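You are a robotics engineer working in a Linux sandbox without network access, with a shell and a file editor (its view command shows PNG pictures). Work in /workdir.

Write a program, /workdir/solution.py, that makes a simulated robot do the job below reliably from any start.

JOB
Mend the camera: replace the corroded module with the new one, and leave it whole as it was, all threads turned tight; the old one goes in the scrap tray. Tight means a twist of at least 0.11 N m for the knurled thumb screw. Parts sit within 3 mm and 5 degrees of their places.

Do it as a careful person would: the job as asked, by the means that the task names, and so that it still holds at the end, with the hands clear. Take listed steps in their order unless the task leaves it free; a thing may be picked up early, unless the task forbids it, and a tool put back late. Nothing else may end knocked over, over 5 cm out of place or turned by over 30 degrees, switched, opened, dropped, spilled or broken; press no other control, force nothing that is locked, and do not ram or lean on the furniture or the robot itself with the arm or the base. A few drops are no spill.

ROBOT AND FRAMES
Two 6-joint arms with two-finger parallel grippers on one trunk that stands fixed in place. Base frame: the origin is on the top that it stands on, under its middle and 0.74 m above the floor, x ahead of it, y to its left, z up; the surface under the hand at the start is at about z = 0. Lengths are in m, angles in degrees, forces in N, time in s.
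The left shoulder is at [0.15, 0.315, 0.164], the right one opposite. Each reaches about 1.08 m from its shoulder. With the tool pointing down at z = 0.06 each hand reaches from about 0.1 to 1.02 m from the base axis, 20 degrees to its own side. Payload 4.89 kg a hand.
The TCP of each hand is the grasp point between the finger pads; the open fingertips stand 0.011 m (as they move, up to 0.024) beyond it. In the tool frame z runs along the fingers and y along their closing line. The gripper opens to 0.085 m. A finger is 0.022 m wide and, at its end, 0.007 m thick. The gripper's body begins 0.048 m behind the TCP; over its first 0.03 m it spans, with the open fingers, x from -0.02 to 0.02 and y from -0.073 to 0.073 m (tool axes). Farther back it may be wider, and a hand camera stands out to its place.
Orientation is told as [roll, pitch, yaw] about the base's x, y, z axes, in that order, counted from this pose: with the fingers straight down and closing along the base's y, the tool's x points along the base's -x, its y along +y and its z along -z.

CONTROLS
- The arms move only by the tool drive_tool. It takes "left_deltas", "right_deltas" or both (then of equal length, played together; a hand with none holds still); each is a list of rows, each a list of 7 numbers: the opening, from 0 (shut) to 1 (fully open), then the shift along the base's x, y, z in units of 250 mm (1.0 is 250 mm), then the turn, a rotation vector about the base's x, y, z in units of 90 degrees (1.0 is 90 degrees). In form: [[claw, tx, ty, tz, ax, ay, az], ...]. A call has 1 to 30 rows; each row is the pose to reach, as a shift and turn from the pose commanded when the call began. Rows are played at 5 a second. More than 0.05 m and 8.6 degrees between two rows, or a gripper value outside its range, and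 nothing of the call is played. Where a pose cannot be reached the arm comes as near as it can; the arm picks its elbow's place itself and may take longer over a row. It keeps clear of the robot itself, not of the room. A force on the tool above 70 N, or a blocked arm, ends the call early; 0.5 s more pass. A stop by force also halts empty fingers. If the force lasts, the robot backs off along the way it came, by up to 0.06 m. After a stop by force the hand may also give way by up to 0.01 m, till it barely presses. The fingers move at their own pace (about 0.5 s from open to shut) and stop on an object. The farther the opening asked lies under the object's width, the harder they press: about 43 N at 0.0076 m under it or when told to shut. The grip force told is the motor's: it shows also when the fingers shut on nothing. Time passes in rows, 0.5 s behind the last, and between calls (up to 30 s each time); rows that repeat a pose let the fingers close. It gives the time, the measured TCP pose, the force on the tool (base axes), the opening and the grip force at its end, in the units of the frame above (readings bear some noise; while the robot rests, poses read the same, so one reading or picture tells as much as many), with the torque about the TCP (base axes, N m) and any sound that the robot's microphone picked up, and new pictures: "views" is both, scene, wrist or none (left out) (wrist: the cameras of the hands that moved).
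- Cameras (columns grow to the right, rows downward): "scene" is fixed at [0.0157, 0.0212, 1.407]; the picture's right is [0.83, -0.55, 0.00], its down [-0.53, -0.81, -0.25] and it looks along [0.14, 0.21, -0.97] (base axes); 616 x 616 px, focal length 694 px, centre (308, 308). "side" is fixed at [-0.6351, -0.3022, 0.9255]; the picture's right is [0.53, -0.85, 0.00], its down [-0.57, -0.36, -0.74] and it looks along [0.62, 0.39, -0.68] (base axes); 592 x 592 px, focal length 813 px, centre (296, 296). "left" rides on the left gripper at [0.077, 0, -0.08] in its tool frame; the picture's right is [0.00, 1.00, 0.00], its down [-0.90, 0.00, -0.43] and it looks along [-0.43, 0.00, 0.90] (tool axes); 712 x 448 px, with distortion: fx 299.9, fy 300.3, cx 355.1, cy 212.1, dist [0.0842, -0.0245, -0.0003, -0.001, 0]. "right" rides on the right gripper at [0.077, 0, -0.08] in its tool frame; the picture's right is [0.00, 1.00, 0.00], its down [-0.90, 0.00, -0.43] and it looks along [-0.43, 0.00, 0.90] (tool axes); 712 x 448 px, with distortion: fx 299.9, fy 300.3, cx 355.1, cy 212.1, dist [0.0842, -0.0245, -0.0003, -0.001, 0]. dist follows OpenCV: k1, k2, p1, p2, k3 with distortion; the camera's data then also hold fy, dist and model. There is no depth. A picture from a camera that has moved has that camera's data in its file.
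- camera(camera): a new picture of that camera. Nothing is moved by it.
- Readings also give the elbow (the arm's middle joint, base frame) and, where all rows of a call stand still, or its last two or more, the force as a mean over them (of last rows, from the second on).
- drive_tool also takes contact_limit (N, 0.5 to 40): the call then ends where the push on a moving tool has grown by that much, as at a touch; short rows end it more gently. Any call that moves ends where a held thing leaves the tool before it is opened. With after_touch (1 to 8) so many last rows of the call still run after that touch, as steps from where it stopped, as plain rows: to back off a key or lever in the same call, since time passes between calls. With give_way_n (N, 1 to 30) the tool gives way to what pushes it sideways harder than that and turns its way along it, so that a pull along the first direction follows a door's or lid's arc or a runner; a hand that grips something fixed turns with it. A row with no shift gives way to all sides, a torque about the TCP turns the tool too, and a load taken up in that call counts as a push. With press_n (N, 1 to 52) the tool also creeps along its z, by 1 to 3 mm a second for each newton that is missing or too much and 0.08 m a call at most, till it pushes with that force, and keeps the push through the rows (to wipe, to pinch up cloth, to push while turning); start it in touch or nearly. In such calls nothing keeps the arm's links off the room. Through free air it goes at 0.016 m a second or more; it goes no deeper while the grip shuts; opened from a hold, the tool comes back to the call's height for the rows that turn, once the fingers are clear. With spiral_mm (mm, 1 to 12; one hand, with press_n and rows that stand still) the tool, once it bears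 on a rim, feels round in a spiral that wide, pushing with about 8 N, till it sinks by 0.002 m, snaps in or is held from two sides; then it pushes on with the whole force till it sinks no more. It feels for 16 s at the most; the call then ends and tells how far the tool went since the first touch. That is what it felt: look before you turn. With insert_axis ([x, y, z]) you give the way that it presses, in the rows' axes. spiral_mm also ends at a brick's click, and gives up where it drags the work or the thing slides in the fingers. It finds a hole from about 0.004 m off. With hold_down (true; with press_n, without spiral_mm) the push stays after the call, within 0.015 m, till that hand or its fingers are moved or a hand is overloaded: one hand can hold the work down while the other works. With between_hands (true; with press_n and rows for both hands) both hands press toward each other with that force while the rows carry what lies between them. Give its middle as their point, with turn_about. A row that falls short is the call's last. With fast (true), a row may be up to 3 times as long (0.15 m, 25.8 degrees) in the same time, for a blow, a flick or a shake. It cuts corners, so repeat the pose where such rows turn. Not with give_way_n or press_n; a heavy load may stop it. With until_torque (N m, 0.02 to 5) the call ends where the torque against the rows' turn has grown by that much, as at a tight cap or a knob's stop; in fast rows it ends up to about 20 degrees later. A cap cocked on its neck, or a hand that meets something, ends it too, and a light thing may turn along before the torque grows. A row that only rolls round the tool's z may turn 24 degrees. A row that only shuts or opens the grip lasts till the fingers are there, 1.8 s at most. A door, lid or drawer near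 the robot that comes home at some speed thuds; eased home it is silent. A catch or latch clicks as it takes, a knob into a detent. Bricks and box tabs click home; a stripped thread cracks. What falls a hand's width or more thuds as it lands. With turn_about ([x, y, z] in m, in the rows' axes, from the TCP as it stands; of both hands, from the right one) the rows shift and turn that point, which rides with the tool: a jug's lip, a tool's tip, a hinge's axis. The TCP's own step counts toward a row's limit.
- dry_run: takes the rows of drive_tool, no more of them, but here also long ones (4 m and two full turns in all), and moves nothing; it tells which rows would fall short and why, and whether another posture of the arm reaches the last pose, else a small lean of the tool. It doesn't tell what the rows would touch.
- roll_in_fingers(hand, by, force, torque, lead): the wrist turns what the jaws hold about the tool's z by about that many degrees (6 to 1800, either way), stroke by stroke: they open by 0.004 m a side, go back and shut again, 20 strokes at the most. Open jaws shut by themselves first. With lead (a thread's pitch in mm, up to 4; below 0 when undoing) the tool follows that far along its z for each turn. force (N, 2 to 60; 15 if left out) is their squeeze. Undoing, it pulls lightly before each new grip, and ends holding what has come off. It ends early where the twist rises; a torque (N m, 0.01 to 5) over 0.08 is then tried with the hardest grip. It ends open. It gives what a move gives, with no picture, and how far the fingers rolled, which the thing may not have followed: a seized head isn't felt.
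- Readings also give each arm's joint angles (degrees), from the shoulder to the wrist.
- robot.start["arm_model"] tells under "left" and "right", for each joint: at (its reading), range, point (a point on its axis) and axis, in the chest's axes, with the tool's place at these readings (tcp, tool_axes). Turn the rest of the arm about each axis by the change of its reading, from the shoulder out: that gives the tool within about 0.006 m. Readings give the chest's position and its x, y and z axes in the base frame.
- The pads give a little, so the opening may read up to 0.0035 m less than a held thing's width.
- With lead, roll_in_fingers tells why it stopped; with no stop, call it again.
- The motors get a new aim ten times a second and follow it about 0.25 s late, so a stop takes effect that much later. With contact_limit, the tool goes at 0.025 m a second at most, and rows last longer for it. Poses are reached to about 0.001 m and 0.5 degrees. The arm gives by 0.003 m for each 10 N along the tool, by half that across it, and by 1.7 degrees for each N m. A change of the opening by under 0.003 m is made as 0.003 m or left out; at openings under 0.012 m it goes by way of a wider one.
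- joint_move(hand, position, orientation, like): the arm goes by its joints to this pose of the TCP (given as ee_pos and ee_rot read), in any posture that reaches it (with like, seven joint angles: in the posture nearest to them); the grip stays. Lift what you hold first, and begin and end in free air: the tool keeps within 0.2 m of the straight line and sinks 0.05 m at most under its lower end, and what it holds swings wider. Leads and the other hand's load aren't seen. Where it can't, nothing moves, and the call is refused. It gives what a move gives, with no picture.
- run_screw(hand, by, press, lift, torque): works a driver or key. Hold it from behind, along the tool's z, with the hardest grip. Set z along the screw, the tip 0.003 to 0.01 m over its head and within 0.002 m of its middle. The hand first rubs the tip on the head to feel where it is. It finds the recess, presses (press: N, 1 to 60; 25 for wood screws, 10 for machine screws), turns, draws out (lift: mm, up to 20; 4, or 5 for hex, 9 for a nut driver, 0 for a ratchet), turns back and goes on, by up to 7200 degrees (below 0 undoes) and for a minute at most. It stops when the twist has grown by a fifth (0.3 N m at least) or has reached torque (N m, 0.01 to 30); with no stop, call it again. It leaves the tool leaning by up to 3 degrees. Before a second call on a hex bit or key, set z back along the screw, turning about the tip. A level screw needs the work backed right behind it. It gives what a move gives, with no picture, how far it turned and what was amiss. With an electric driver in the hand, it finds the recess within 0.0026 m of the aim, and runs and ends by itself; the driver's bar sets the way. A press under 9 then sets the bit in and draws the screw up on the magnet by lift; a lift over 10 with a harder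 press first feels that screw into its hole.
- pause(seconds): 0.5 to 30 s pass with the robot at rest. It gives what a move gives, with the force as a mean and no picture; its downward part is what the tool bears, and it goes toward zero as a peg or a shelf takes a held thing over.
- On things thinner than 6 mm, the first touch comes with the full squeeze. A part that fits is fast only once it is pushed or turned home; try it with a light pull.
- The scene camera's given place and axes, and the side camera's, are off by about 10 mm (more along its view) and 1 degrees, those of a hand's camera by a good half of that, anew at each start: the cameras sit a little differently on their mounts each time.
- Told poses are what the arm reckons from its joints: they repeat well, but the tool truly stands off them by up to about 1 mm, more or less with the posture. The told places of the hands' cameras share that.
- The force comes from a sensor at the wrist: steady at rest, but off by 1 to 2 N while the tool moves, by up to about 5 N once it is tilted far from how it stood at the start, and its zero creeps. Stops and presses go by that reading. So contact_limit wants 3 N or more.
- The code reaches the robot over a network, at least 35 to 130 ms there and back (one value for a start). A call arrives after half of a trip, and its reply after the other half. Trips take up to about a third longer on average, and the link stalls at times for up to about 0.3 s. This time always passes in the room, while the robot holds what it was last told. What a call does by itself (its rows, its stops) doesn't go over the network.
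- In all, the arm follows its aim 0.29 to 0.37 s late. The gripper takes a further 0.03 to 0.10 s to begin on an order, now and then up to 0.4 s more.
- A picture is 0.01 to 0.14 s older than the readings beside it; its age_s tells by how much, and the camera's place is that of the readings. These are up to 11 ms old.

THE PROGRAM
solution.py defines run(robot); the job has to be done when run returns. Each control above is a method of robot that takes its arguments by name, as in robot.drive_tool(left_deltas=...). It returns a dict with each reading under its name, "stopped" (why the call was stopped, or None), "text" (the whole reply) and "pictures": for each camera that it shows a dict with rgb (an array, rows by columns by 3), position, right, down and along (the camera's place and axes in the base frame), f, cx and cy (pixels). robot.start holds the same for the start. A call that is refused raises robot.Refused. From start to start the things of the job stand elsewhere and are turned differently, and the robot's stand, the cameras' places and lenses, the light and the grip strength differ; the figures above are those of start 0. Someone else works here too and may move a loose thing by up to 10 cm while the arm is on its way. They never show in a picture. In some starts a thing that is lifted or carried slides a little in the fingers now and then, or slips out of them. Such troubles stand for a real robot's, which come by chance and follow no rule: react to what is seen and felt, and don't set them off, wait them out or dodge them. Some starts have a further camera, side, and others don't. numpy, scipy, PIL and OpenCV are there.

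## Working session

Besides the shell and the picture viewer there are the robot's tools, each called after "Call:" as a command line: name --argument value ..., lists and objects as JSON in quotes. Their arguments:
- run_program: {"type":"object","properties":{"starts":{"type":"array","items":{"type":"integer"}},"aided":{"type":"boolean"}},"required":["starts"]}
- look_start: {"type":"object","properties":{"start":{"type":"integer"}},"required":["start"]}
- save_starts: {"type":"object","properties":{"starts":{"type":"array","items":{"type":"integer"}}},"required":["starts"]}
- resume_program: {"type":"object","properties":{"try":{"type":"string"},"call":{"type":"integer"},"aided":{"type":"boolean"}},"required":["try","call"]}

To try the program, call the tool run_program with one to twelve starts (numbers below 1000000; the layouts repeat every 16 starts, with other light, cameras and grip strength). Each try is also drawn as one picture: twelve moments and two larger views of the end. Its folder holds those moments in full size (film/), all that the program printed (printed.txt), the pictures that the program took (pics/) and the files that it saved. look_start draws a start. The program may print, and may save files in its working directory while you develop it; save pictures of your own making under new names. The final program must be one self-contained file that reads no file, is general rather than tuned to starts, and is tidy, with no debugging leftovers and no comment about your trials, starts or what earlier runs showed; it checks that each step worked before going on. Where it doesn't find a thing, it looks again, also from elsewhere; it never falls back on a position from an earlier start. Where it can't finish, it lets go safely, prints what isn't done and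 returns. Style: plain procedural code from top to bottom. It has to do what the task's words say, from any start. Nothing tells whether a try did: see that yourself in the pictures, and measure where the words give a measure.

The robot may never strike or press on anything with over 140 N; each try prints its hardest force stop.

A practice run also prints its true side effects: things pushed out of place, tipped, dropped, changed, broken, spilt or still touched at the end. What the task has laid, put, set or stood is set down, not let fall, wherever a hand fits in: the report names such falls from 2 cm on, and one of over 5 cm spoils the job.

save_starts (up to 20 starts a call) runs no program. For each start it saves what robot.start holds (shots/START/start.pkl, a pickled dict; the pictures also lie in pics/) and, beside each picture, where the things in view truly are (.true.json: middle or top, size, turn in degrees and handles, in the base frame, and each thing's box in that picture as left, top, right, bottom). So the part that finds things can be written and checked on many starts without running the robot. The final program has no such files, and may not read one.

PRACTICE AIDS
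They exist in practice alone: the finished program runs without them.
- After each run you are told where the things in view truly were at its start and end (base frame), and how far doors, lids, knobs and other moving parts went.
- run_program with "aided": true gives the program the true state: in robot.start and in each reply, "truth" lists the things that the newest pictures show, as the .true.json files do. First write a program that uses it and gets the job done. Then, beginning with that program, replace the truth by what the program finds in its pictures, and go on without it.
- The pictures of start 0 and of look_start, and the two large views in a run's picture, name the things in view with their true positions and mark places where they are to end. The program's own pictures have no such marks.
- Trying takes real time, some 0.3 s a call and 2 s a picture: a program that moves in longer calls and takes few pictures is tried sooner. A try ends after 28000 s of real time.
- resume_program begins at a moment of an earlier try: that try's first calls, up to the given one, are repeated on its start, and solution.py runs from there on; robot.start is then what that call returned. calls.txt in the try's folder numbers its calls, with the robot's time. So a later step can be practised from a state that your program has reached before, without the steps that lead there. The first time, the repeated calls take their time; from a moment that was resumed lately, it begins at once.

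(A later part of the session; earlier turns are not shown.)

```bash
cd /workdir; cat dev/p1.py
```

```text
"""Mend the dome camera: open it, scrap the corroded module, plug in the new one, close it up.

Poses are 4 x 4 matrices in the base frame, lengths are in m (in mm where things are described),
angles in degrees. Every thing is described by a few solids, which serve both to find it in
pictures and to keep the arms off it.
"""
from itertools import islice, product
from types import SimpleNamespace

import cv2
import numpy as np
from numpy.linalg import inv, norm
from scipy.optimize import least_squares
from scipy.spatial.transform import Rotation

S = SimpleNamespace()
UP = np.array([0.0, 0.0, 1.0])


class Trouble(Exception):
    """A step did not work."""


# ---------------------------------------------------------------- poses

def pose(xyz=(0, 0, 0), yaw=0, pitch=0, roll=0):
    T = np.eye(4)
    T[:3, :3] = Rotation.from_euler('xyz', (roll, pitch, yaw), degrees=True).as_matrix()
    T[:3, 3] = xyz
    return T


def apply(T, points):
    return np.asarray(points) @ T[:3, :3].T + T[:3, 3]


def nudged(T, shift=(0, 0, 0), turn=(0, 0, 0)):
    """T, shifted and turned (a rotation vector) about its own origin, in the base's axes."""
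    T = T.copy()
    T[:3, :3] = Rotation.from_rotvec(turn, degrees=True).as_matrix() @ T[:3, :3]
    T[:3, 3] += shift
    return T


def difference(A, B):
    """The shift and the turn that lead from A to B."""
    return B[:3, 3] - A[:3, 3], Rotation.from_matrix(B[:3, :3] @ A[:3, :3].T).as_rotvec(degrees=True)


def close(A, B, distance, angle):
    shift, turn = difference(A, B)
    return norm(shift) < distance and norm(turn) < angle


def yaw_of(T):
    return np.degrees(np.arctan2(T[1, 0], T[0, 0]))


def wrapped(angle, period=360):
    return (angle + period / 2) % period - period / 2


def backed(tool, distance):
    tool = tool.copy()
    tool[:3, 3] -= distance * tool[:3, 2]
    return tool


FINGERS_DOWN = pose(pitch=180)


# ---------------------------------------------------------------- the things

def solid(colour, length, width, low, high, x=0, y=0, corner=0, edge=None, frame=np.eye(4)):
    """An upright box with rounded corners. edge: its 'rim' or its 'outline' shows crisply."""
    half, corner = np.array([length, width, high - low]) / 2000, corner / 1000
    place = frame @ pose(np.array([x, y, (low + high) / 2]) / 1000)
    arc = np.radians(np.linspace(0, 90, 11 if corner else 1))
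    quarter = half[:2] - corner + corner * np.c_[np.cos(arc), np.sin(arc)]
    rim = np.unique(np.vstack([quarter * (i, j) for i in (1, -1) for j in (1, -1)]).round(7), axis=0)
    points = apply(place, np.vstack([np.c_[rim, np.full(len(rim), z)] for z in (half[2], -half[2])]))
    edge = {None: None, 'rim': points[:len(rim)], 'outline': points}[edge]
    return SimpleNamespace(colour=colour, half=half, corner=corner, place=place, points=points, edge=edge)


def disc(colour, diameter, low, high, **more):
    return solid(colour, diameter, diameter, low, high, corner=diameter / 2, **more)


def tapered(colour, *profile):
    """A round solid with these (diameter, height) from the bottom up."""
    whole = disc(colour, profile[0][0], profile[0][1], profile[-1][1])
    whole.points = whole.edge = np.vstack([disc(colour, size, z, z, edge='rim').edge for size, z in profile])
    return whole


def placed(solids, T):
    return [SimpleNamespace(**{**vars(s), 'place': T @ s.place, 'points': apply(T, s.points),
                               'edge': None if s.edge is None else apply(T, s.edge)}) for s in solids]


def module(colour):
    return [solid('any', 17.5, 7.5, -21, -15), solid('green', 30, 30, -15, -13, edge='outline'),
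            solid(colour, 30, 30, -13, 2.5, edge='outline'), disc('dark', 13, 2.5, 21, edge='outline')]


SCREWS = {'left thumb screw': -0.062, 'right thumb screw': 0.062}
HEAD, PITCH, THREAD = 0.016, 0.0007, 6.3 * 360
MODELS = {
    'table': [solid('table', 1460, 880, -40, 0, y=135)],
    'wall': [solid(None, 4000, 200, -700, 2000, y=690), solid(None, 4000, 260, 750, 2000, y=460)],  # with its shelf
    'board': [solid('wood', 200, 130, 0, 12, edge='rim'),
              solid('white', 156, 90, 12, 34, corner=40, edge='rim'), disc(None, 54, 33, 34.5),
              disc(None, 7, 34, 41, x=-40, y=27), disc(None, 7, 34, 41, x=40, y=-27),
              solid('any', 17, 14, 12, 30, y=51), solid(None, 16, 42, 0, 24, x=3, y=80, corner=7),
              solid(None, 64, 12, 0, 7, frame=pose((0.036, 0.106, 0), 18))]
             + [disc('any', 13, 12, 15, x=x, y=y) for x in (-88, 88) for y in (-53, 53)],
    'holders': [solid('wood', 100, 34, 0, 18, x=-210, y=-33), solid('any', 146, 24, 0, 5, x=-210, y=-33),
                solid('dark', 50, 40, 0, 12, x=190, y=-33), solid('any', 96, 24, 0, 5, x=190, y=-33)],
    **{name: [disc('metal', 16, 4, 15, edge='outline'), disc('any', 8.5, 0, 4), disc('any', 4, -14, 0, edge='outline')]
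       for name in SCREWS},
    'cover': [solid('white', 156, 90, 0, 8, corner=40, edge='rim'),
              disc(None, 58, 8, 35), disc(None, 55, 35, 46), disc(None, 42, 46, 55),
              disc(None, 6.6, 8, 8.1, x=-40, y=27, edge='rim'), disc(None, 6.6, 8, 8.1, x=40, y=-27, edge='rim')],
    'shroud': [tapered('dark', (50, 0), (50, 22), (45.5, 36)), disc('hollow', 40.5, 36, 36.1, edge='rim'),
               disc('hollow', 45, -0.1, 0, edge='rim')],
    'ring': [disc('green', 38, 0, 9.6, edge='outline'), disc(None, 33, 9.6, 9.7), disc(None, 14.8, 9.7, 9.8, edge='rim'),
             disc(None, 14.8, -0.1, 0, edge='rim')],
    'old module': module('rust'),
    'new module': module('metal'),
    'tray': [solid('red', 130, 100, 0, 4, corner=6)]
            + [solid('red', 3, 100, 0, 25, x=x) for x in (-63.5, 63.5)]
            + [solid('red', 130, 3, 0, 25, y=y) for y in (-48.5, 48.5)],
    'leaflet': [solid('any', 420, 2, 0, 297, frame=pose((0, -0.0965, 0), roll=-26.8)),
                solid('any', 420, 2, 0, 272, frame=pose((0, 0.0965, 0), roll=12.6))],
    'unseen': [solid(None, 1200, 460, 0, 265, y=360)],
    'stand': [disc(None, 100, 0, 45), solid(None, 190, 56, 45, 102, x=-35),
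              disc(None, 38, 0, 900, frame=pose((-0.006, 0, 0.1), pitch=-12.4)),
              disc(None, 152, 0, 100, x=60, y=420), disc(None, 152, 0, 100, x=60, y=-420)],
}
MODULES, ROUND = ('old module', 'new module'), ('shroud', 'ring', *SCREWS)
BERTH = {'table': 0.0005, 'wall': 0.03, 'leaflet': 0.008, 'unseen': 0.01, 'stand': 0.008}
SEATS = {'cover': 0.034, 'shroud': 0.028, 'ring': 0.048, 'old module': 0.045, 'new module': 0.045,
         **{name: 0.042 for name in SCREWS}}


def corners_of(name, T):
    return apply(T, np.vstack([s.points for s in MODELS[name]]))


def seat(name):
    rise = PITCH * np.clip(S.undone.get(name, 0), 0, THREAD) / 360
    return S.things['board'] @ pose((SCREWS.get(name, 0), 0, SEATS[name] + rise))


def seated(name):
    return name in SEATS and name in S.things and close(S.things[name], seat(name), 0.003, 181)


# ---------------------------------------------------------------- the arms

SIDES = {'left': 1, 'right': -1}
UPPER_ARM, FOREARM, OFFSET, WRIST = 0.425, 0.392, 0.134, (0.127, 0.1, 0.242)
JOINT_RANGE = np.array([(-166, 166), (-91, 108), (8, 161), (-62, 269), (-166, 166), (-172, 172)])
OWN_BERTHS = (0.028, 0.022, 0.033)
FLANGE = np.array([(*apply(pose(yaw=turn), (0.075, 0, -0.11)), 0.036) for turn in range(0, 360, 15)])
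OPEN = 0.085


def other(hand):
    return 'right' if hand == 'left' else 'left'


def measured(hand):
    roll, pitch, yaw = S.reply[hand + '_ee_rot']
    return pose(S.reply[hand + '_ee_pos'], yaw, pitch, roll) @ FINGERS_DOWN


def forward(hand, joints):
    """The tool's pose, and the links as (start, end, radius), from the foot out."""
    q1, q2, q4, q5, q6, q7 = np.radians(joints)
    s = SIDES[hand]
    out, aside = np.array([np.cos(q1), -s * np.sin(q1), 0]), np.array([-np.sin(q1), -s * np.cos(q1), 0])
    base = S.base[hand]
    elbow = base + UPPER_ARM * (np.sin(q2) * out + np.cos(q2) * UP)
    first = elbow + FOREARM * (np.sin(q2 + q4) * out + np.cos(q2 + q4) * UP) + (OFFSET - WRIST[0]) * aside
    second = first + WRIST[0] * aside
    axis = np.cos(q2 + q4 - q5) * out - np.sin(q2 + q4 - q5) * UP
    third = second + WRIST[1] * axis
    z = np.cos(q6) * aside + s * np.sin(q6) * np.cross(axis, aside)
    x = -np.cos(q7) * axis - s * np.sin(q7) * np.cross(axis, z)
    T = np.eye(4)
    T[:3] = np.c_[x, np.cross(z, x), z, third + WRIST[2] * z]
    return T, [(base - 0.1 * UP, base, 0.062), (base, base + 0.15 * aside, 0.062),
               (base + 0.138 * aside, elbow + 0.138 * aside, 0.054), (elbow + 0.15 * aside, elbow, 0.062),
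               (elbow, first, 0.042), (first - 0.015 * aside, second, 0.045),
               (second - 0.015 * axis, third, 0.045), (third - 0.015 * z, third + 0.11 * z, 0.041)]


def inverse(hand, T):
    """The joint angles for this pose of the tool, in the arm's present posture, or None."""
    mirror = np.array([1, SIDES[hand], 1])
    x, z = T[:3, 0] * mirror, T[:3, 2] * mirror
    wrist = (T[:3, 3] - S.base[hand]) * mirror - WRIST[2] * z
    if norm(wrist[:2]) < OFFSET + 0.02:
        return None
    heading = np.arctan2(wrist[1], wrist[0]) + np.arcsin(OFFSET / norm(wrist[:2]))
    out, aside = np.array([np.cos(heading), np.sin(heading), 0]), np.array([np.sin(heading), -np.cos(heading), 0])
    square = np.cross(aside, z)
    if norm(square) < 0.25:
        return None
    axis = np.sign(S.reply[hand + '_joint angles'][5]) * square / norm(square)
    u, v = (wrist - WRIST[1] * axis) @ out, wrist[2] - WRIST[1] * axis[2]
    bend = (u * u + v * v - UPPER_ARM ** 2 - FOREARM ** 2) / (2 * UPPER_ARM * FOREARM)
    if abs(bend) > 1:
        return None
    q4 = np.arccos(bend)
    q2 = np.arctan2(u, v) - np.arctan2(FOREARM * np.sin(q4), UPPER_ARM + FOREARM * bend)
    joints = np.degrees([-heading, q2, q4, q2 + q4 + np.arctan2(axis[2], axis @ out),
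                         np.arctan2(square @ axis, aside @ z), np.arctan2(-x @ np.cross(axis, z), -x @ axis)])
    joints[0], joints[3] = wrapped(joints[0]), wrapped(joints[3] - 105) + 105
    return joints if ((joints > JOINT_RANGE[:, 0]) & (joints < JOINT_RANGE[:, 1])).all() else None


def joints_now(hand):
    joints = inverse(hand, measured(hand))
    return np.delete(S.reply[hand + '_joint angles'], 2) if joints is None else joints


def fingertips(width):
    """How far the fingertips stand beyond the TCP at this opening."""
    return np.sqrt(0.057 ** 2 - (width / 2 - 0.0055) ** 2) - 0.0324


def hand_balls(width):
    """The gripper with its camera as balls (x, y, z, radius) in the tool's frame."""
    tip, half = fingertips(width), width / 2
    finger = [(x, half + 0.0035 + 0.0005 * k, tip - 0.0035 - 0.006 * k, 0.0035 + 0.0005 * k)
              for x in (-0.0075, 0, 0.0075) for k in range(6)]
    finger += [(x, half + 0.013 + (0.045 - 0.7 * half) * k, tip - 0.046 - (0.024 + tip) * k, 0.013)
               for x in (-0.008, 0.008) for k in (0, 0.33, 0.66, 1)]
    body = [(0, y, z, 0.022) for y in (-0.025, 0, 0.025) for z in (-0.068, -0.088)]
    body += [(0, 0, -0.115, 0.039), (-0.038, 0, -0.088, 0.022), (-0.038, 0, -0.106, 0.022),
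             (0.083, 0, -0.094, 0.02), (0.055, 0, -0.108, 0.01)]
    return np.vstack([finger, np.array(finger) * (1, -1, 1, 1), body])


def balls_along(start, end, radius):
    count = int(norm(np.subtract(end, start)) / max(0.6 * radius, 0.012)) + 2
    return np.c_[np.linspace(start, end, count), np.full(count, radius)]


def arm_balls(hand, joints, width, load=()):
    """Balls for each link and, last, for the gripper with its load."""
    T, links = forward(hand, joints)
    gripper = np.vstack([hand_balls(width), *load])
    return [balls_along(*link) for link in links] + [np.c_[apply(T, gripper[:, :3]), gripper[:, 3]]]


def carried(name, in_tool):
    points = np.vstack([apply(in_tool, s.points[::1 + len(s.points) // 20]) for s in MODELS[name]])
    return [np.c_[points, np.full(len(points), 0.001)]]


# ---------------------------------------------------------------- keeping clear

def surroundings(hand, skip=()):
    """What this hand has to keep off. An arm that is still at work counts as parked."""
    names = [name for name in S.things if name not in skip]
    solids = [s for name in names for s in MODELS[name]]
    idle = other(hand)
    joints = joints_now(idle) if hand == S.hand else S.parked[idle]
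    return SimpleNamespace(
        frames=np.array([inv(S.things[name] @ s.place)[:3] for name in names for s in MODELS[name]]),
        cores=np.array([s.half - (s.corner, s.corner, 0) for s in solids])[:, :, None],
        corners=np.array([s.corner for s in solids])[:, None],
        starts=np.cumsum([0] + [len(MODELS[name]) for name in names[:-1]]),
        berths=np.array([BERTH.get(name, 0) for name in names]),
        arm=np.vstack(arm_balls(idle, joints, OPEN)))


def distances(room, balls):
    """The distance of each ball from each thing, less the berth that the thing is given."""
    over = np.abs(room.frames[:, :, :3] @ balls[:, :3].T + room.frames[:, :, 3:]) - room.cores
    flat = np.hypot(*np.maximum(over[:, :2], 0).swapaxes(0, 1)) + np.minimum(over[:, :2].max(1), 0) - room.corners
    gap = np.hypot(np.maximum(flat, 0), np.maximum(over[:, 2], 0)) + np.minimum(np.maximum(flat, over[:, 2]), 0)
    return np.minimum.reduceat(gap - balls[:, 3], room.starts) - room.berths[:, None]


def apart(first, second):
    squares = (first[:, :3] ** 2).sum(1)[:, None] + (second[:, :3] ** 2).sum(1) - 2 * first[:, :3] @ second[:, :3].T
    return (np.sqrt(np.abs(squares)) - first[:, 3:] - second[:, 3]).min()


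def gaps(room, hand, joints, width, load=()):
    """The room left to each thing, to the other arm and to the arm itself."""
    links = arm_balls(hand, joints, width, load)
    moving, outer = np.vstack(links[2:]), np.vstack(links[5:])
    own = min(apart(links[8][:len(links[8]) - sum(map(len, load))], FLANGE + (*S.base[hand], 0)),
              *(apart(outer, links[k]) - berth for k, berth in enumerate(OWN_BERTHS)))
    return np.r_[distances(room, moving).min(1), apart(moving, room.arm) - 0.035 - S.caution, own - S.caution,
                 apart(links[8], links[4]) - 0.013]


def crowding(room, hand, T, width, load=()):
    """0 where the arm has plenty of room in this pose, more where it has little, inf where it has none.

    With no opening given, the pose is only aimed at, to push, and only the robot itself can be in its way.
    """
    joints = inverse(hand, T)
    if joints is None or any(norm(T[:3, 3] - place) < 0.08 for place in S.dead_ends[hand]):
        return np.inf
    left = gaps(room, hand, joints, width, load) if width else gaps(room, hand, joints, OPEN / 2)[-3:]
    return np.exp(-left / 0.012).sum() if left.min() > 0 else np.inf


def choose(options, skip=(), hands=None, most=60):
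    """The first hand that can do any of the options (cost, checks, result), its best result and what that costs.

    The checks are (pose, opening, load) for each pose that the hand has to take.
    """
    options = sorted(options, key=lambda option: option[0])
    for hand in hands or S.hands:
        room, now, known, found = surroundings(hand, skip), joints_now(hand), {}, []
        for cost, checks, result in options:
            for T, width, load in checks:
                key = (T.round(6).tobytes(), width, len(load))
                if key not in known:
                    known[key] = crowding(room, hand, T, width, load)
                cost += known[key]
                if cost == np.inf:
                    break
            else:
                way = np.array([now] + [inverse(hand, check[0]) for check in checks])
                found.append((cost + np.abs(np.diff(way, axis=0)).max(1).sum() / 400, result))
                if len(found) == most:
                    break
        if found:
            cost, result = min(found, key=lambda entry: entry[0])
            return hand, result, cost
    return None, None, np.inf


def between(hand, start, end):
    """Joint angles on the straight way from start to end, about 1 cm and 3 degrees apart."""
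    reach = norm(forward(hand, start)[0][:3, 3] - forward(hand, end)[0][:3, 3])
    return np.linspace(start, end, int(max(reach / 0.01, np.abs(end - start).max() / 3)) + 2)


def detours(hand, start, end, clear):
    """Ways from start to end that may be clear: over the top, back as the arm came, then by trees of random stops."""
    yield [start, end]
    for height in np.arange(0.02, 0.13, 0.02):
        above = [inverse(hand, nudged(forward(hand, joints)[0], height * UP)) for joints in (start, end)]
        if all(joints is not None for joints in above):
            yield [start, *above, end]
    trees = [[start]], [[end]]
    for stop in S.trail[hand][:-13:-1]:
        if clear(trees[0][-1][-1], stop):
            trees[0].append(trees[0][-1] + [stop])
            yield trees[0][-1] + [end]
    for attempt in range(4000):
        own, far = trees[attempt % 2], trees[1 - attempt % 2]
        branch = own[S.random.integers(len(own))]
        T, size = forward(hand, branch[-1])[0], S.random.uniform(0.1, 1)
        upright = np.degrees(np.cross(T[:3, 2], -UP)) * S.random.uniform()
        stop = inverse(hand, nudged(T, size * S.random.normal((0, 0, 0.04), 0.1),
                                    size * (upright + S.random.normal(0, 50) * UP)))
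        if stop is not None and clear(branch[-1], stop):
            own.append(branch + [stop])
            way = own[-1] + min(far, key=lambda branch: norm((branch[-1] - stop) * (1, 1, 1, 0.5, 0.5, 0.1)))[::-1]
            yield way[::-1] if attempt % 2 else way


def route(hand, start, end, width, load):
    """Stops in joint space, with a clear straight way from each to the next."""
    room, known = surroundings(hand), {}
    need = np.minimum.reduce([gaps(room, hand, joints, width, load) for joints in (start, end)])
    need = np.minimum(need - 0.002, 0.008)

    def clear(first, second):
        key = frozenset((first.tobytes(), second.tobytes()))
        if key not in known:
            way = S.random.permutation(between(hand, first, second))
            known[key] = all((gaps(room, hand, joints, width, load) > need).all() for joints in way)
        return known[key]

    for way in detours(hand, start, end, clear):
        if all(map(clear, way, way[1:])):
            stops = [0]
            while stops[-1] < len(way) - 1:
                stops.append(next(k for k in range(len(way) - 1, 0, -1) if clear(way[stops[-1]], way[k])))
            return [way[k] for k in stops]
    place = forward(hand, end)[0][:3, 3]
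    if 'board' in S.things and norm((place - S.things['board'][:3, 3])[:2]) > 0.15:
        S.dead_ends[hand].append(place)
    raise Trouble('there is no clear way for the %s arm' % hand)
```

```bash
cd /workdir; cat dev/p2.py
```

```text
# ---------------------------------------------------------------- seeing

# Ranges of brightness, blueness and greenness (logarithms), counted from the table's colour.
RANGES = {'table': ((-1.3, 0.7), (-0.15, 0.3), (-0.15, 0.15)),
          'wood': ((-1.3, 1.2), (-1.4, -0.52), (-0.1, 0.4)),
          'white': ((-0.3, 3), (-0.58, -0.17), (-0.16, 0.16)),
          'dark': ((-4, -0.2), (-0.6, -0.17), (-0.2, 0.2)),
          'metal': ((-4, 3), (-0.55, -0.11), (-0.2, 0.2)),
          'green': ((-4, 3), (-0.7, 0.3), (0.17, 4)),
          'red': ((-4, 3), (-4, -0.5), (-4, -0.3)),
          'rust': ((-4, 1), (-4, -0.5), (-0.3, 0.4)),
          'hollow': None, 'any': None, None: None}
COLOURS = list(RANGES)
UNKNOWN = COLOURS.index(None)
FLAT, UPRIGHT, FREE = (0, 1, 5), (0, 1, 2, 5), (0, 1, 2, 3, 4, 5)
MAP_SIDE, MAP_CELL = 241, 0.005


def view_of(picture, camera):
    """A picture without its distortion, with how well each pixel suits each colour."""
    K = np.array([[picture['f'], 0, picture['cx']], [0, picture.get('fy', picture['f']), picture['cy']], [0, 0, 1]])
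    height, width = picture['rgb'].shape[:2]
    u, v = cv2.initUndistortRectifyMap(K, np.array(picture.get('dist', np.zeros(5)), float), None, K,
                                       (width, height), cv2.CV_32FC1)
    rgb = cv2.remap(picture['rgb'].astype(np.float32), u, v, cv2.INTER_LINEAR)
    red, green, blue = cv2.split(np.log(cv2.GaussianBlur(rgb, (0, 0), 0.7) + 8))
    traits = [(red + green + blue) / 3, blue - red, 2 * green - red - blue]
    table = (traits[1] > 0.17) & (traits[1] < 0.45) & (np.abs(traits[2]) < 0.12)
    normal = [np.median(trait[table]) for trait in traits] if table.mean() > 0.03 else (4.6, 0.29, 0)
    traits = [trait - middle for trait, middle in zip(traits, normal)]
    traits[1] -= np.clip((-0.7 - traits[0]) / 0.6, 0, 1) * np.maximum(traits[1] + 0.3, 0)  # near black counts as grey
    suits = np.zeros((len(COLOURS), height, width), np.float16)
    for k, colour in enumerate(COLOURS[:-3]):
        inside = [np.minimum(trait - low, high - trait) for trait, (low, high) in zip(traits, RANGES[colour])]
        suits[k] = np.clip(0.5 + np.minimum.reduce(inside) / 0.08, 0, 1)
    suits[COLOURS.index('hollow')] = np.maximum(suits[COLOURS.index('dark')], suits[COLOURS.index('green')])
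    suits[COLOURS.index('any')] = 1 - suits[0]
    told = np.eye(4)
    told[:3, :3] = Rotation.from_matrix(np.c_[picture['right'], picture['down'], picture['along']]).as_matrix()
    told[:3, 3] = picture['position']
    arms = [arm_balls(hand, joints_now(hand), S.reply[hand + '_gripper_width']) for hand in SIDES]
    return SimpleNamespace(camera=camera, told=told, K=K, rgb=rgb, suits=suits, arms=np.vstack(arms[0] + arms[1]),
                           blank=(u < 1) | (v < 1) | (u > width - 2) | (v > height - 2))


def eye(view):
    return view.told @ S.mount.get(view.camera, np.eye(4))


def pixels(view, points):
    """The pixels of points that are given in the camera's frame."""
    return (points / points[:, 2:]) @ view.K[:2].T


def at_height(view, pixel, z):
    camera = eye(view)
    ray = camera[:3, :3] @ inv(view.K) @ (*pixel, 1)
    return camera[:3, 3] + ray * (z - camera[2, 3]) / min(ray[2], -1e-3)


def hull(view, points):
    return cv2.convexHull(pixels(view, points).astype(np.float32))[:, 0]


def top_face(metal, T):
    """The corners of the face that points up, or None for a lying roller. Upright faces of metal mirror the table."""
    if metal.corner and abs(T[2, 2]) < 0.7:
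        return None
    return metal.points[np.argsort(apply(T, metal.points)[:, 2])[len(metal.points) // 2:]]


def paint(view, solids, T, margin=None):
    """Which solid shows at each pixel (-1: none), and the part of the picture that this covers."""
    to_camera = inv(eye(view)) @ T
    height, outlines = inv(to_camera)[2, 3], []
    for k in sorted(range(len(solids)), key=lambda k: -abs(solids[k].place[2, 3] - height)):
        points = apply(to_camera, solids[k].points)
        ahead = points[:, 2] > 0.02
        if not ahead.all():
            a, b = points[ahead][:, None], points[~ahead][None]
            cuts = a + (b - a) * (a[..., 2:] - 0.02) / (a[..., 2:] - b[..., 2:])
            points = np.vstack([points[ahead], cuts.reshape(-1, 3)])
        if solids[k].colour == 'metal' and ahead.all():
            top = top_face(solids[k], T)
            if top is None:
                near_end = min(np.split(points, 2), key=lambda end: norm(end.mean(0)))
                outlines += [(k, hull(view, points)), (len(solids), hull(view, near_end))]
            else:
                outlines += [(len(solids), hull(view, points)), (k, hull(view, apply(to_camera, top)))]
        elif len(points):
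            outlines.append((k, hull(view, points)))
    low, high = np.zeros(2, int), np.array(view.blank.shape[::-1])
    if margin is not None and outlines:
        corners = np.vstack([outline for _, outline in outlines])
        low = np.clip(corners.min(0) - margin, 0, high - 1).astype(int)
        high = np.clip(corners.max(0) + margin + 1, low + 1, high).astype(int)
    shown = np.full((high - low)[::-1], -1, np.int16)
    for k, outline in outlines:
        cv2.fillConvexPoly(shown, np.round((outline - low) * 16).astype(np.int32), k, shift=4)
    return shown, (slice(low[1], high[1]), slice(low[0], high[0]))


def colours_of(solids):
    return np.array([COLOURS.index(s.colour) for s in solids] + [UNKNOWN])


def backdrop(view, skip=()):
    """What the picture should show without the skipped things, and how well it does."""
    colour = np.full(view.blank.shape, UNKNOWN if 'table' in S.things else 0)
    names = [name for name in S.things if name not in (*skip, 'wall', 'unseen')]
    for name in sorted(names, key=lambda name: corners_of(name, S.things[name])[:, 2].max() - 0.02 * (name in MODULES)):
        shown, _ = paint(view, MODELS[name], S.things[name])
        colour = np.where(shown < 0, colour, colours_of(MODELS[name])[shown])
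    hidden = view.blank.astype(np.uint8)
    centres = apply(inv(eye(view)), view.arms[:, :3])
    for centre, radius in zip(centres, view.arms[:, 3] + 0.002):
        if centre[2] > 1.3 * radius + 0.01:
            middle = tuple(int(x) for x in pixels(view, centre[None])[0])
            cv2.circle(hidden, middle, int(view.K[0, 0] * radius * norm(centre) / centre[2] ** 2) + 1, 1, -1)
    if S.held and S.held.name not in skip:
        shown, _ = paint(view, MODELS[S.held.name], measured(S.hand) @ S.held.in_tool)
        hidden |= cv2.dilate((shown >= 0).astype(np.uint8), np.ones((9, 9)))
    colour[hidden > 0] = UNKNOWN
    known = colour != UNKNOWN
    usual = np.take_along_axis(view.suits, colour[None], 0)[0].astype(np.float32)
    return SimpleNamespace(view=view, colour=colour, hidden=hidden > 0, known=known, usual=usual,
                           strange=(1 - usual) * known)


def gain(back, solids, T):
    """How many more pixels are explained with the thing at T than without it."""
    shown, box = paint(back.view, solids, T, 0)
    step = 1 + int(np.sqrt(shown.size) / 110)
    box = tuple(slice(side.start, side.stop, step) for side in box)
    colour = colours_of(solids)[shown[::step, ::step]]
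    own = np.take_along_axis(back.view.suits[(slice(None), *box)], colour[None], 0)[0]
    return ((own - back.usual[box]) * (back.known[box] & (colour != UNKNOWN))).sum() * step ** 2


def likeness(back, solids, T):
    """Near 1 where the thing shows at T in its colours, with nothing unexplained around it."""
    shown, box = paint(back.view, solids, T, 12)
    colour, covered = colours_of(solids)[shown], (shown >= 0).astype(np.uint8)
    seen = (colour != UNKNOWN) & back.known[box]
    if seen.sum() < max(30, 0.3 * (colour != UNKNOWN).sum()):
        return 0
    own = np.take_along_axis(back.view.suits[(slice(None), *box)], colour[None], 0)[0]
    around = cv2.distanceTransform(1 - covered, cv2.DIST_L2, 3)
    around = (around > 1.5) & (around < np.clip(0.15 * np.sqrt(covered.sum()), 4, 12)) & back.known[box]
    corners = pixels(back.view, apply(inv(eye(back.view)) @ T, np.vstack([s.points for s in solids])))
    in_sight = ((corners > 0) & (corners < back.known.shape[::-1])).all(1).mean() * seen.sum() / (colour != UNKNOWN).sum()
    spill = back.strange[box][around].sum() / (around.sum() + 1)
    return (own[seen].astype(float).mean() - spill) * min(0.4 + in_sight, 1)


def stirred(T, free, amounts):
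    """T, changed in its free directions: shifts in m, turns in radians."""
    change = np.zeros(6)
    change[list(free)] = amounts
    return nudged(T, change[:3], np.degrees(change[3:]))


def climb(backs, solids, T, free, step, rounds=4):
    """The pose near T that explains the most, sought in steps that get smaller."""
    size = max(np.abs(s.points).max() for s in solids)
    best = sum(gain(back, solids, T) for back in backs)
    for _ in range(rounds):
        moves = np.diag([step if axis < 3 else min(step / size, 0.3) for axis in free])
        for _ in range(12):
            before = best
            for move in (*moves, *-moves):
                trial = stirred(T, free, move)
                value = sum(gain(back, solids, trial) for back in backs)
                if value > best:
                    best, T = value, trial
            if best == before:
                break
        step /= 2
    return best, T


def edge_marks(back, solids, T, reach):
    """Points on the thing's edges, with the pixel, the normal and the strength of the edge seen near each."""
    view, to_camera = back.view, inv(eye(back.view)) @ T
    shown, _ = paint(view, solids, T)
    points, normals, owners = [], [], []
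    for k, s in enumerate(solids):
        top = top_face(s, T) if s.colour == 'metal' else None
        edge = s.edge if top is None else top
        if edge is not None and apply(to_camera, edge)[:, 2].min() > 0.02:
            flat = pixels(view, apply(to_camera, edge))
            order = cv2.convexHull(flat.astype(np.float32), returnPoints=False)[:, 0]
            for a, b in zip(order, np.roll(order, -1)):
                run = flat[b] - flat[a]
                for share in np.arange(S.random.uniform(0, 3), min(norm(run), 2000), 3) / norm(run):
                    points.append(edge[a] + share * (edge[b] - edge[a]))
                    normals.append(np.array([run[1], -run[0]]) / norm(run))
                    owners.append(k)
    points, normals = np.reshape(points, (-1, 3)), np.reshape(normals, (-1, 2))
    flat = pixels(view, apply(to_camera, points))
    size = np.array(shown.shape[::-1])
    inner, outer = (np.clip(np.round(flat + k * normals), 0, size - 1).astype(int).T[::-1] for k in (-1.5, reach))
    keep = (shown[tuple(inner)] == owners) & ~back.hidden[tuple(inner)] & ~back.hidden[tuple(outer)]
    keep &= ((flat > reach + 2) & (flat < size - reach - 3)).all(1)
    points, normals, flat = points[keep], normals[keep], flat[keep]
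    if not keep.any():
        return points, flat, normals, np.zeros(0)
    offsets = np.arange(-reach - 1, reach + 1.1, 0.5)
    line = flat[:, None] + offsets[:, None] * normals[:, None]
    profile = sum(cv2.remap(view.rgb, (line + k * normals[:, None, ::-1] * (1, -1)).astype(np.float32), None,
                            cv2.INTER_CUBIC) for k in (-1, 0, 1)) / 3
    slope = norm(profile[:, 2:] - profile[:, :-2], axis=2)
    peak = 1 + (slope * np.exp(-0.5 * (offsets[1:-1] / reach) ** 2))[:, 1:-1].argmax(1)
    left, top, right = (slope[np.arange(len(peak)), peak + k] for k in (-1, 0, 1))
    offset = offsets[1 + peak] + np.clip(0.25 * (right - left) / np.maximum(2 * top - left - right, 1e-3), -0.5, 0.5)
    return points, flat + offset[:, None] * normals, normals, np.clip(top / 10 - 0.3, 0, 1)


def refine(backs, solids, T, free, guesses=None, reaches=(4, 2.5, 2)):
    """Fit the thing's edges; gives its pose and the share of them that fit.

    With guesses, one rough pose for each picture, the camera's seat on its mount is fitted too.
    """
    camera, share = backs[0].view.camera, 0
    for turn, reach in enumerate(reaches):
        starts = guesses if guesses and turn == 0 else [T] * len(backs)
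        marks = [edge_marks(back, solids, start, reach) for back, start in zip(backs, starts)]
        strengths = np.concatenate([mark[3] for mark in marks])
        if strengths.sum() < 12:
            return T, 0
        mount = S.mount.get(camera, np.eye(4))

        def misses(x):
            thing = stirred(T, free, x[:len(free)])
            fixed = stirred(mount, FREE, x[len(free):]) if guesses else mount
            return np.concatenate([
                ((pixels(back.view, apply(inv(back.view.told @ fixed) @ thing, points)) - flat) * normals).sum(1)
                for back, (points, flat, normals, _) in zip(backs, marks)])

        x = np.zeros(len(free) + (6 if guesses else 0))
        for scale in (30, 2, 0.6) if guesses else (1.5, 0.6):
            x = least_squares(lambda x: np.r_[misses(x) * strengths, 20 * x], x, loss='cauchy', f_scale=scale,
                              x_scale=0.001, max_nfev=25).x
        share = (strengths * (np.abs(misses(x)) < 1.2)).sum() / len(strengths)
        T = stirred(T, free, x[:len(free)])
        if guesses:
            S.mount[camera] = stirred(mount, FREE, x[len(free):])
    return T, share


def middle_of(solids):
    """The middle of what shows of a thing."""
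    shown = [s for s in solids if s.colour]
    return np.average([s.place[:3, 3] for s in shown], 0, [np.sort(s.half)[1:].prod() for s in shown])


def detect(back, solids, rests, most=4):
    """Where a thing may rest on the table in one of these attitudes, as (likeness, pose), the likeliest first."""
    view = back.view
    own = view.suits[[k for k in colours_of(solids) if k != UNKNOWN]].max(0)
    mask = cv2.morphologyEx((own * back.strange > 0.5).astype(np.uint8), cv2.MORPH_CLOSE, np.ones((3, 3)))
    _, _, stats, middles = cv2.connectedComponentsWithStats(cv2.morphologyEx(mask, cv2.MORPH_OPEN, np.ones((3, 3))))
    seeds = []
    for area, middle in zip(stats[1:, cv2.CC_STAT_AREA], middles[1:]):
        starts = []
        for rest in rests:
            centre = apply(rest, middle_of(solids))
            place = at_height(view, middle, centre[2])
            starts.append(nudged(rest, (place - centre) * (1, 1, 0)))
        whole = (paint(view, solids, starts[0], 0)[0] >= 0).sum()
        if norm(place[:2]) < 1.2 and whole > 60 and 0.12 < area / whole < 4:
            values = [gain(back, solids, T) for T in starts]
            seeds.append((max(values) / whole, [starts[k] for k in np.argsort(values)[::-1][:5]]))
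    step, found = 0.2 * max(np.abs(s.points).max() for s in solids), []
    for _, starts in sorted(seeds, key=lambda seed: -seed[0])[:most]:
        _, T = max((climb([back], solids, T, FLAT, step, 2) for T in starts), key=lambda result: result[0])
        _, T = climb([back], solids, T, FLAT, step / 2, 5)
        found.append((likeness(back, solids, T), T))
    return sorted(found, key=lambda entry: -entry[0])


def gathered(backs, solids, point, most=3):
    """The places near this point where the pictures agree on something unexplained in the thing's colours."""
    steps = np.arange(-0.12, 0.121, 0.006)
    grid = np.stack(np.meshgrid(point[0] + steps, point[1] + steps, np.arange(0.005, 0.09, 0.008)), -1).reshape(-1, 3)
    size, votes = np.median(np.ptp(np.vstack([s.points for s in solids]), axis=0)), np.zeros(len(grid))
    for back in backs:
        own = back.view.suits[[k for k in colours_of(solids) if k != UNKNOWN]].max(0) * (1 - back.usual) * back.known
        camera = inv(eye(back.view))
        own = cv2.GaussianBlur(own.astype(np.float32), (0, 0), 0.35 * size * back.view.K[0, 0] / apply(camera, point)[2])
        spots = np.clip(np.round(pixels(back.view, apply(camera, grid))), 0, np.array(own.shape[::-1]) - 1).astype(int)
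        votes += np.sqrt(own[spots[:, 1], spots[:, 0]])
    places = []
    while len(places) < most and votes.max() > 0.25 * len(backs):
        places.append(grid[votes.argmax()])
        votes[norm(grid - places[-1], axis=1) < 0.8 * size] = 0
    return places


def fit_freely(backs, solids, starts, free):
    """The pose that explains the pictures best, from the best of these starts, and how surely (0 to 1)."""
    starts = sorted(starts, key=lambda T: -sum(gain(back, solids, T) for back in backs))[:6]
    found = []
    for _, T in sorted((climb(backs, solids, T, free, 0.006, 2) for T in starts), key=lambda result: -result[0])[:3]:
        _, T = climb(backs, solids, T, free, 0.002, 2)
        found.append(judged(backs, solids, T, free))
    return max(found, key=lambda entry: entry[0])


def judged(backs, solids, T, free=FREE):
    T, share = refine(backs, solids, T, free, reaches=(6, 3, 2))
    like = np.median([likeness(back, solids, T) for back in backs])
    if len(solids) == 3 and solids[0].colour == 'metal':
        return min(like, share + 0.1), T
    return (like + share) / 2 if any(s.edge is not None for s in solids) else like, T


def map_points():
    """The cells of the map of the table, which is centred under the robot."""
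    steps = (np.arange(MAP_SIDE) - MAP_SIDE // 2) * MAP_CELL
    x, y = np.meshgrid(steps, steps, indexing='ij')
    return np.c_[x.ravel(), y.ravel(), np.zeros(x.size)] + S.map_centre


def update_map(back):
    """Note which cells of the table this picture shows bare (1) or covered by something unknown (-1)."""
    points = apply(inv(eye(back.view)), map_points())
    flat = np.round(pixels(back.view, points)).astype(int)
    cells = np.flatnonzero((points[:, 2] > 0.05) & ((flat >= 0) & (flat < back.known.shape[::-1])).all(1))
    spots = flat[cells, 1], flat[cells, 0]
    table = cv2.erode((back.colour == 0).astype(np.uint8), np.ones((9, 9)))[spots] > 0
    S.map[cells[table]] = np.where(cv2.blur(back.usual, (3, 3))[spots][table] > 0.4, 1, -1)
```

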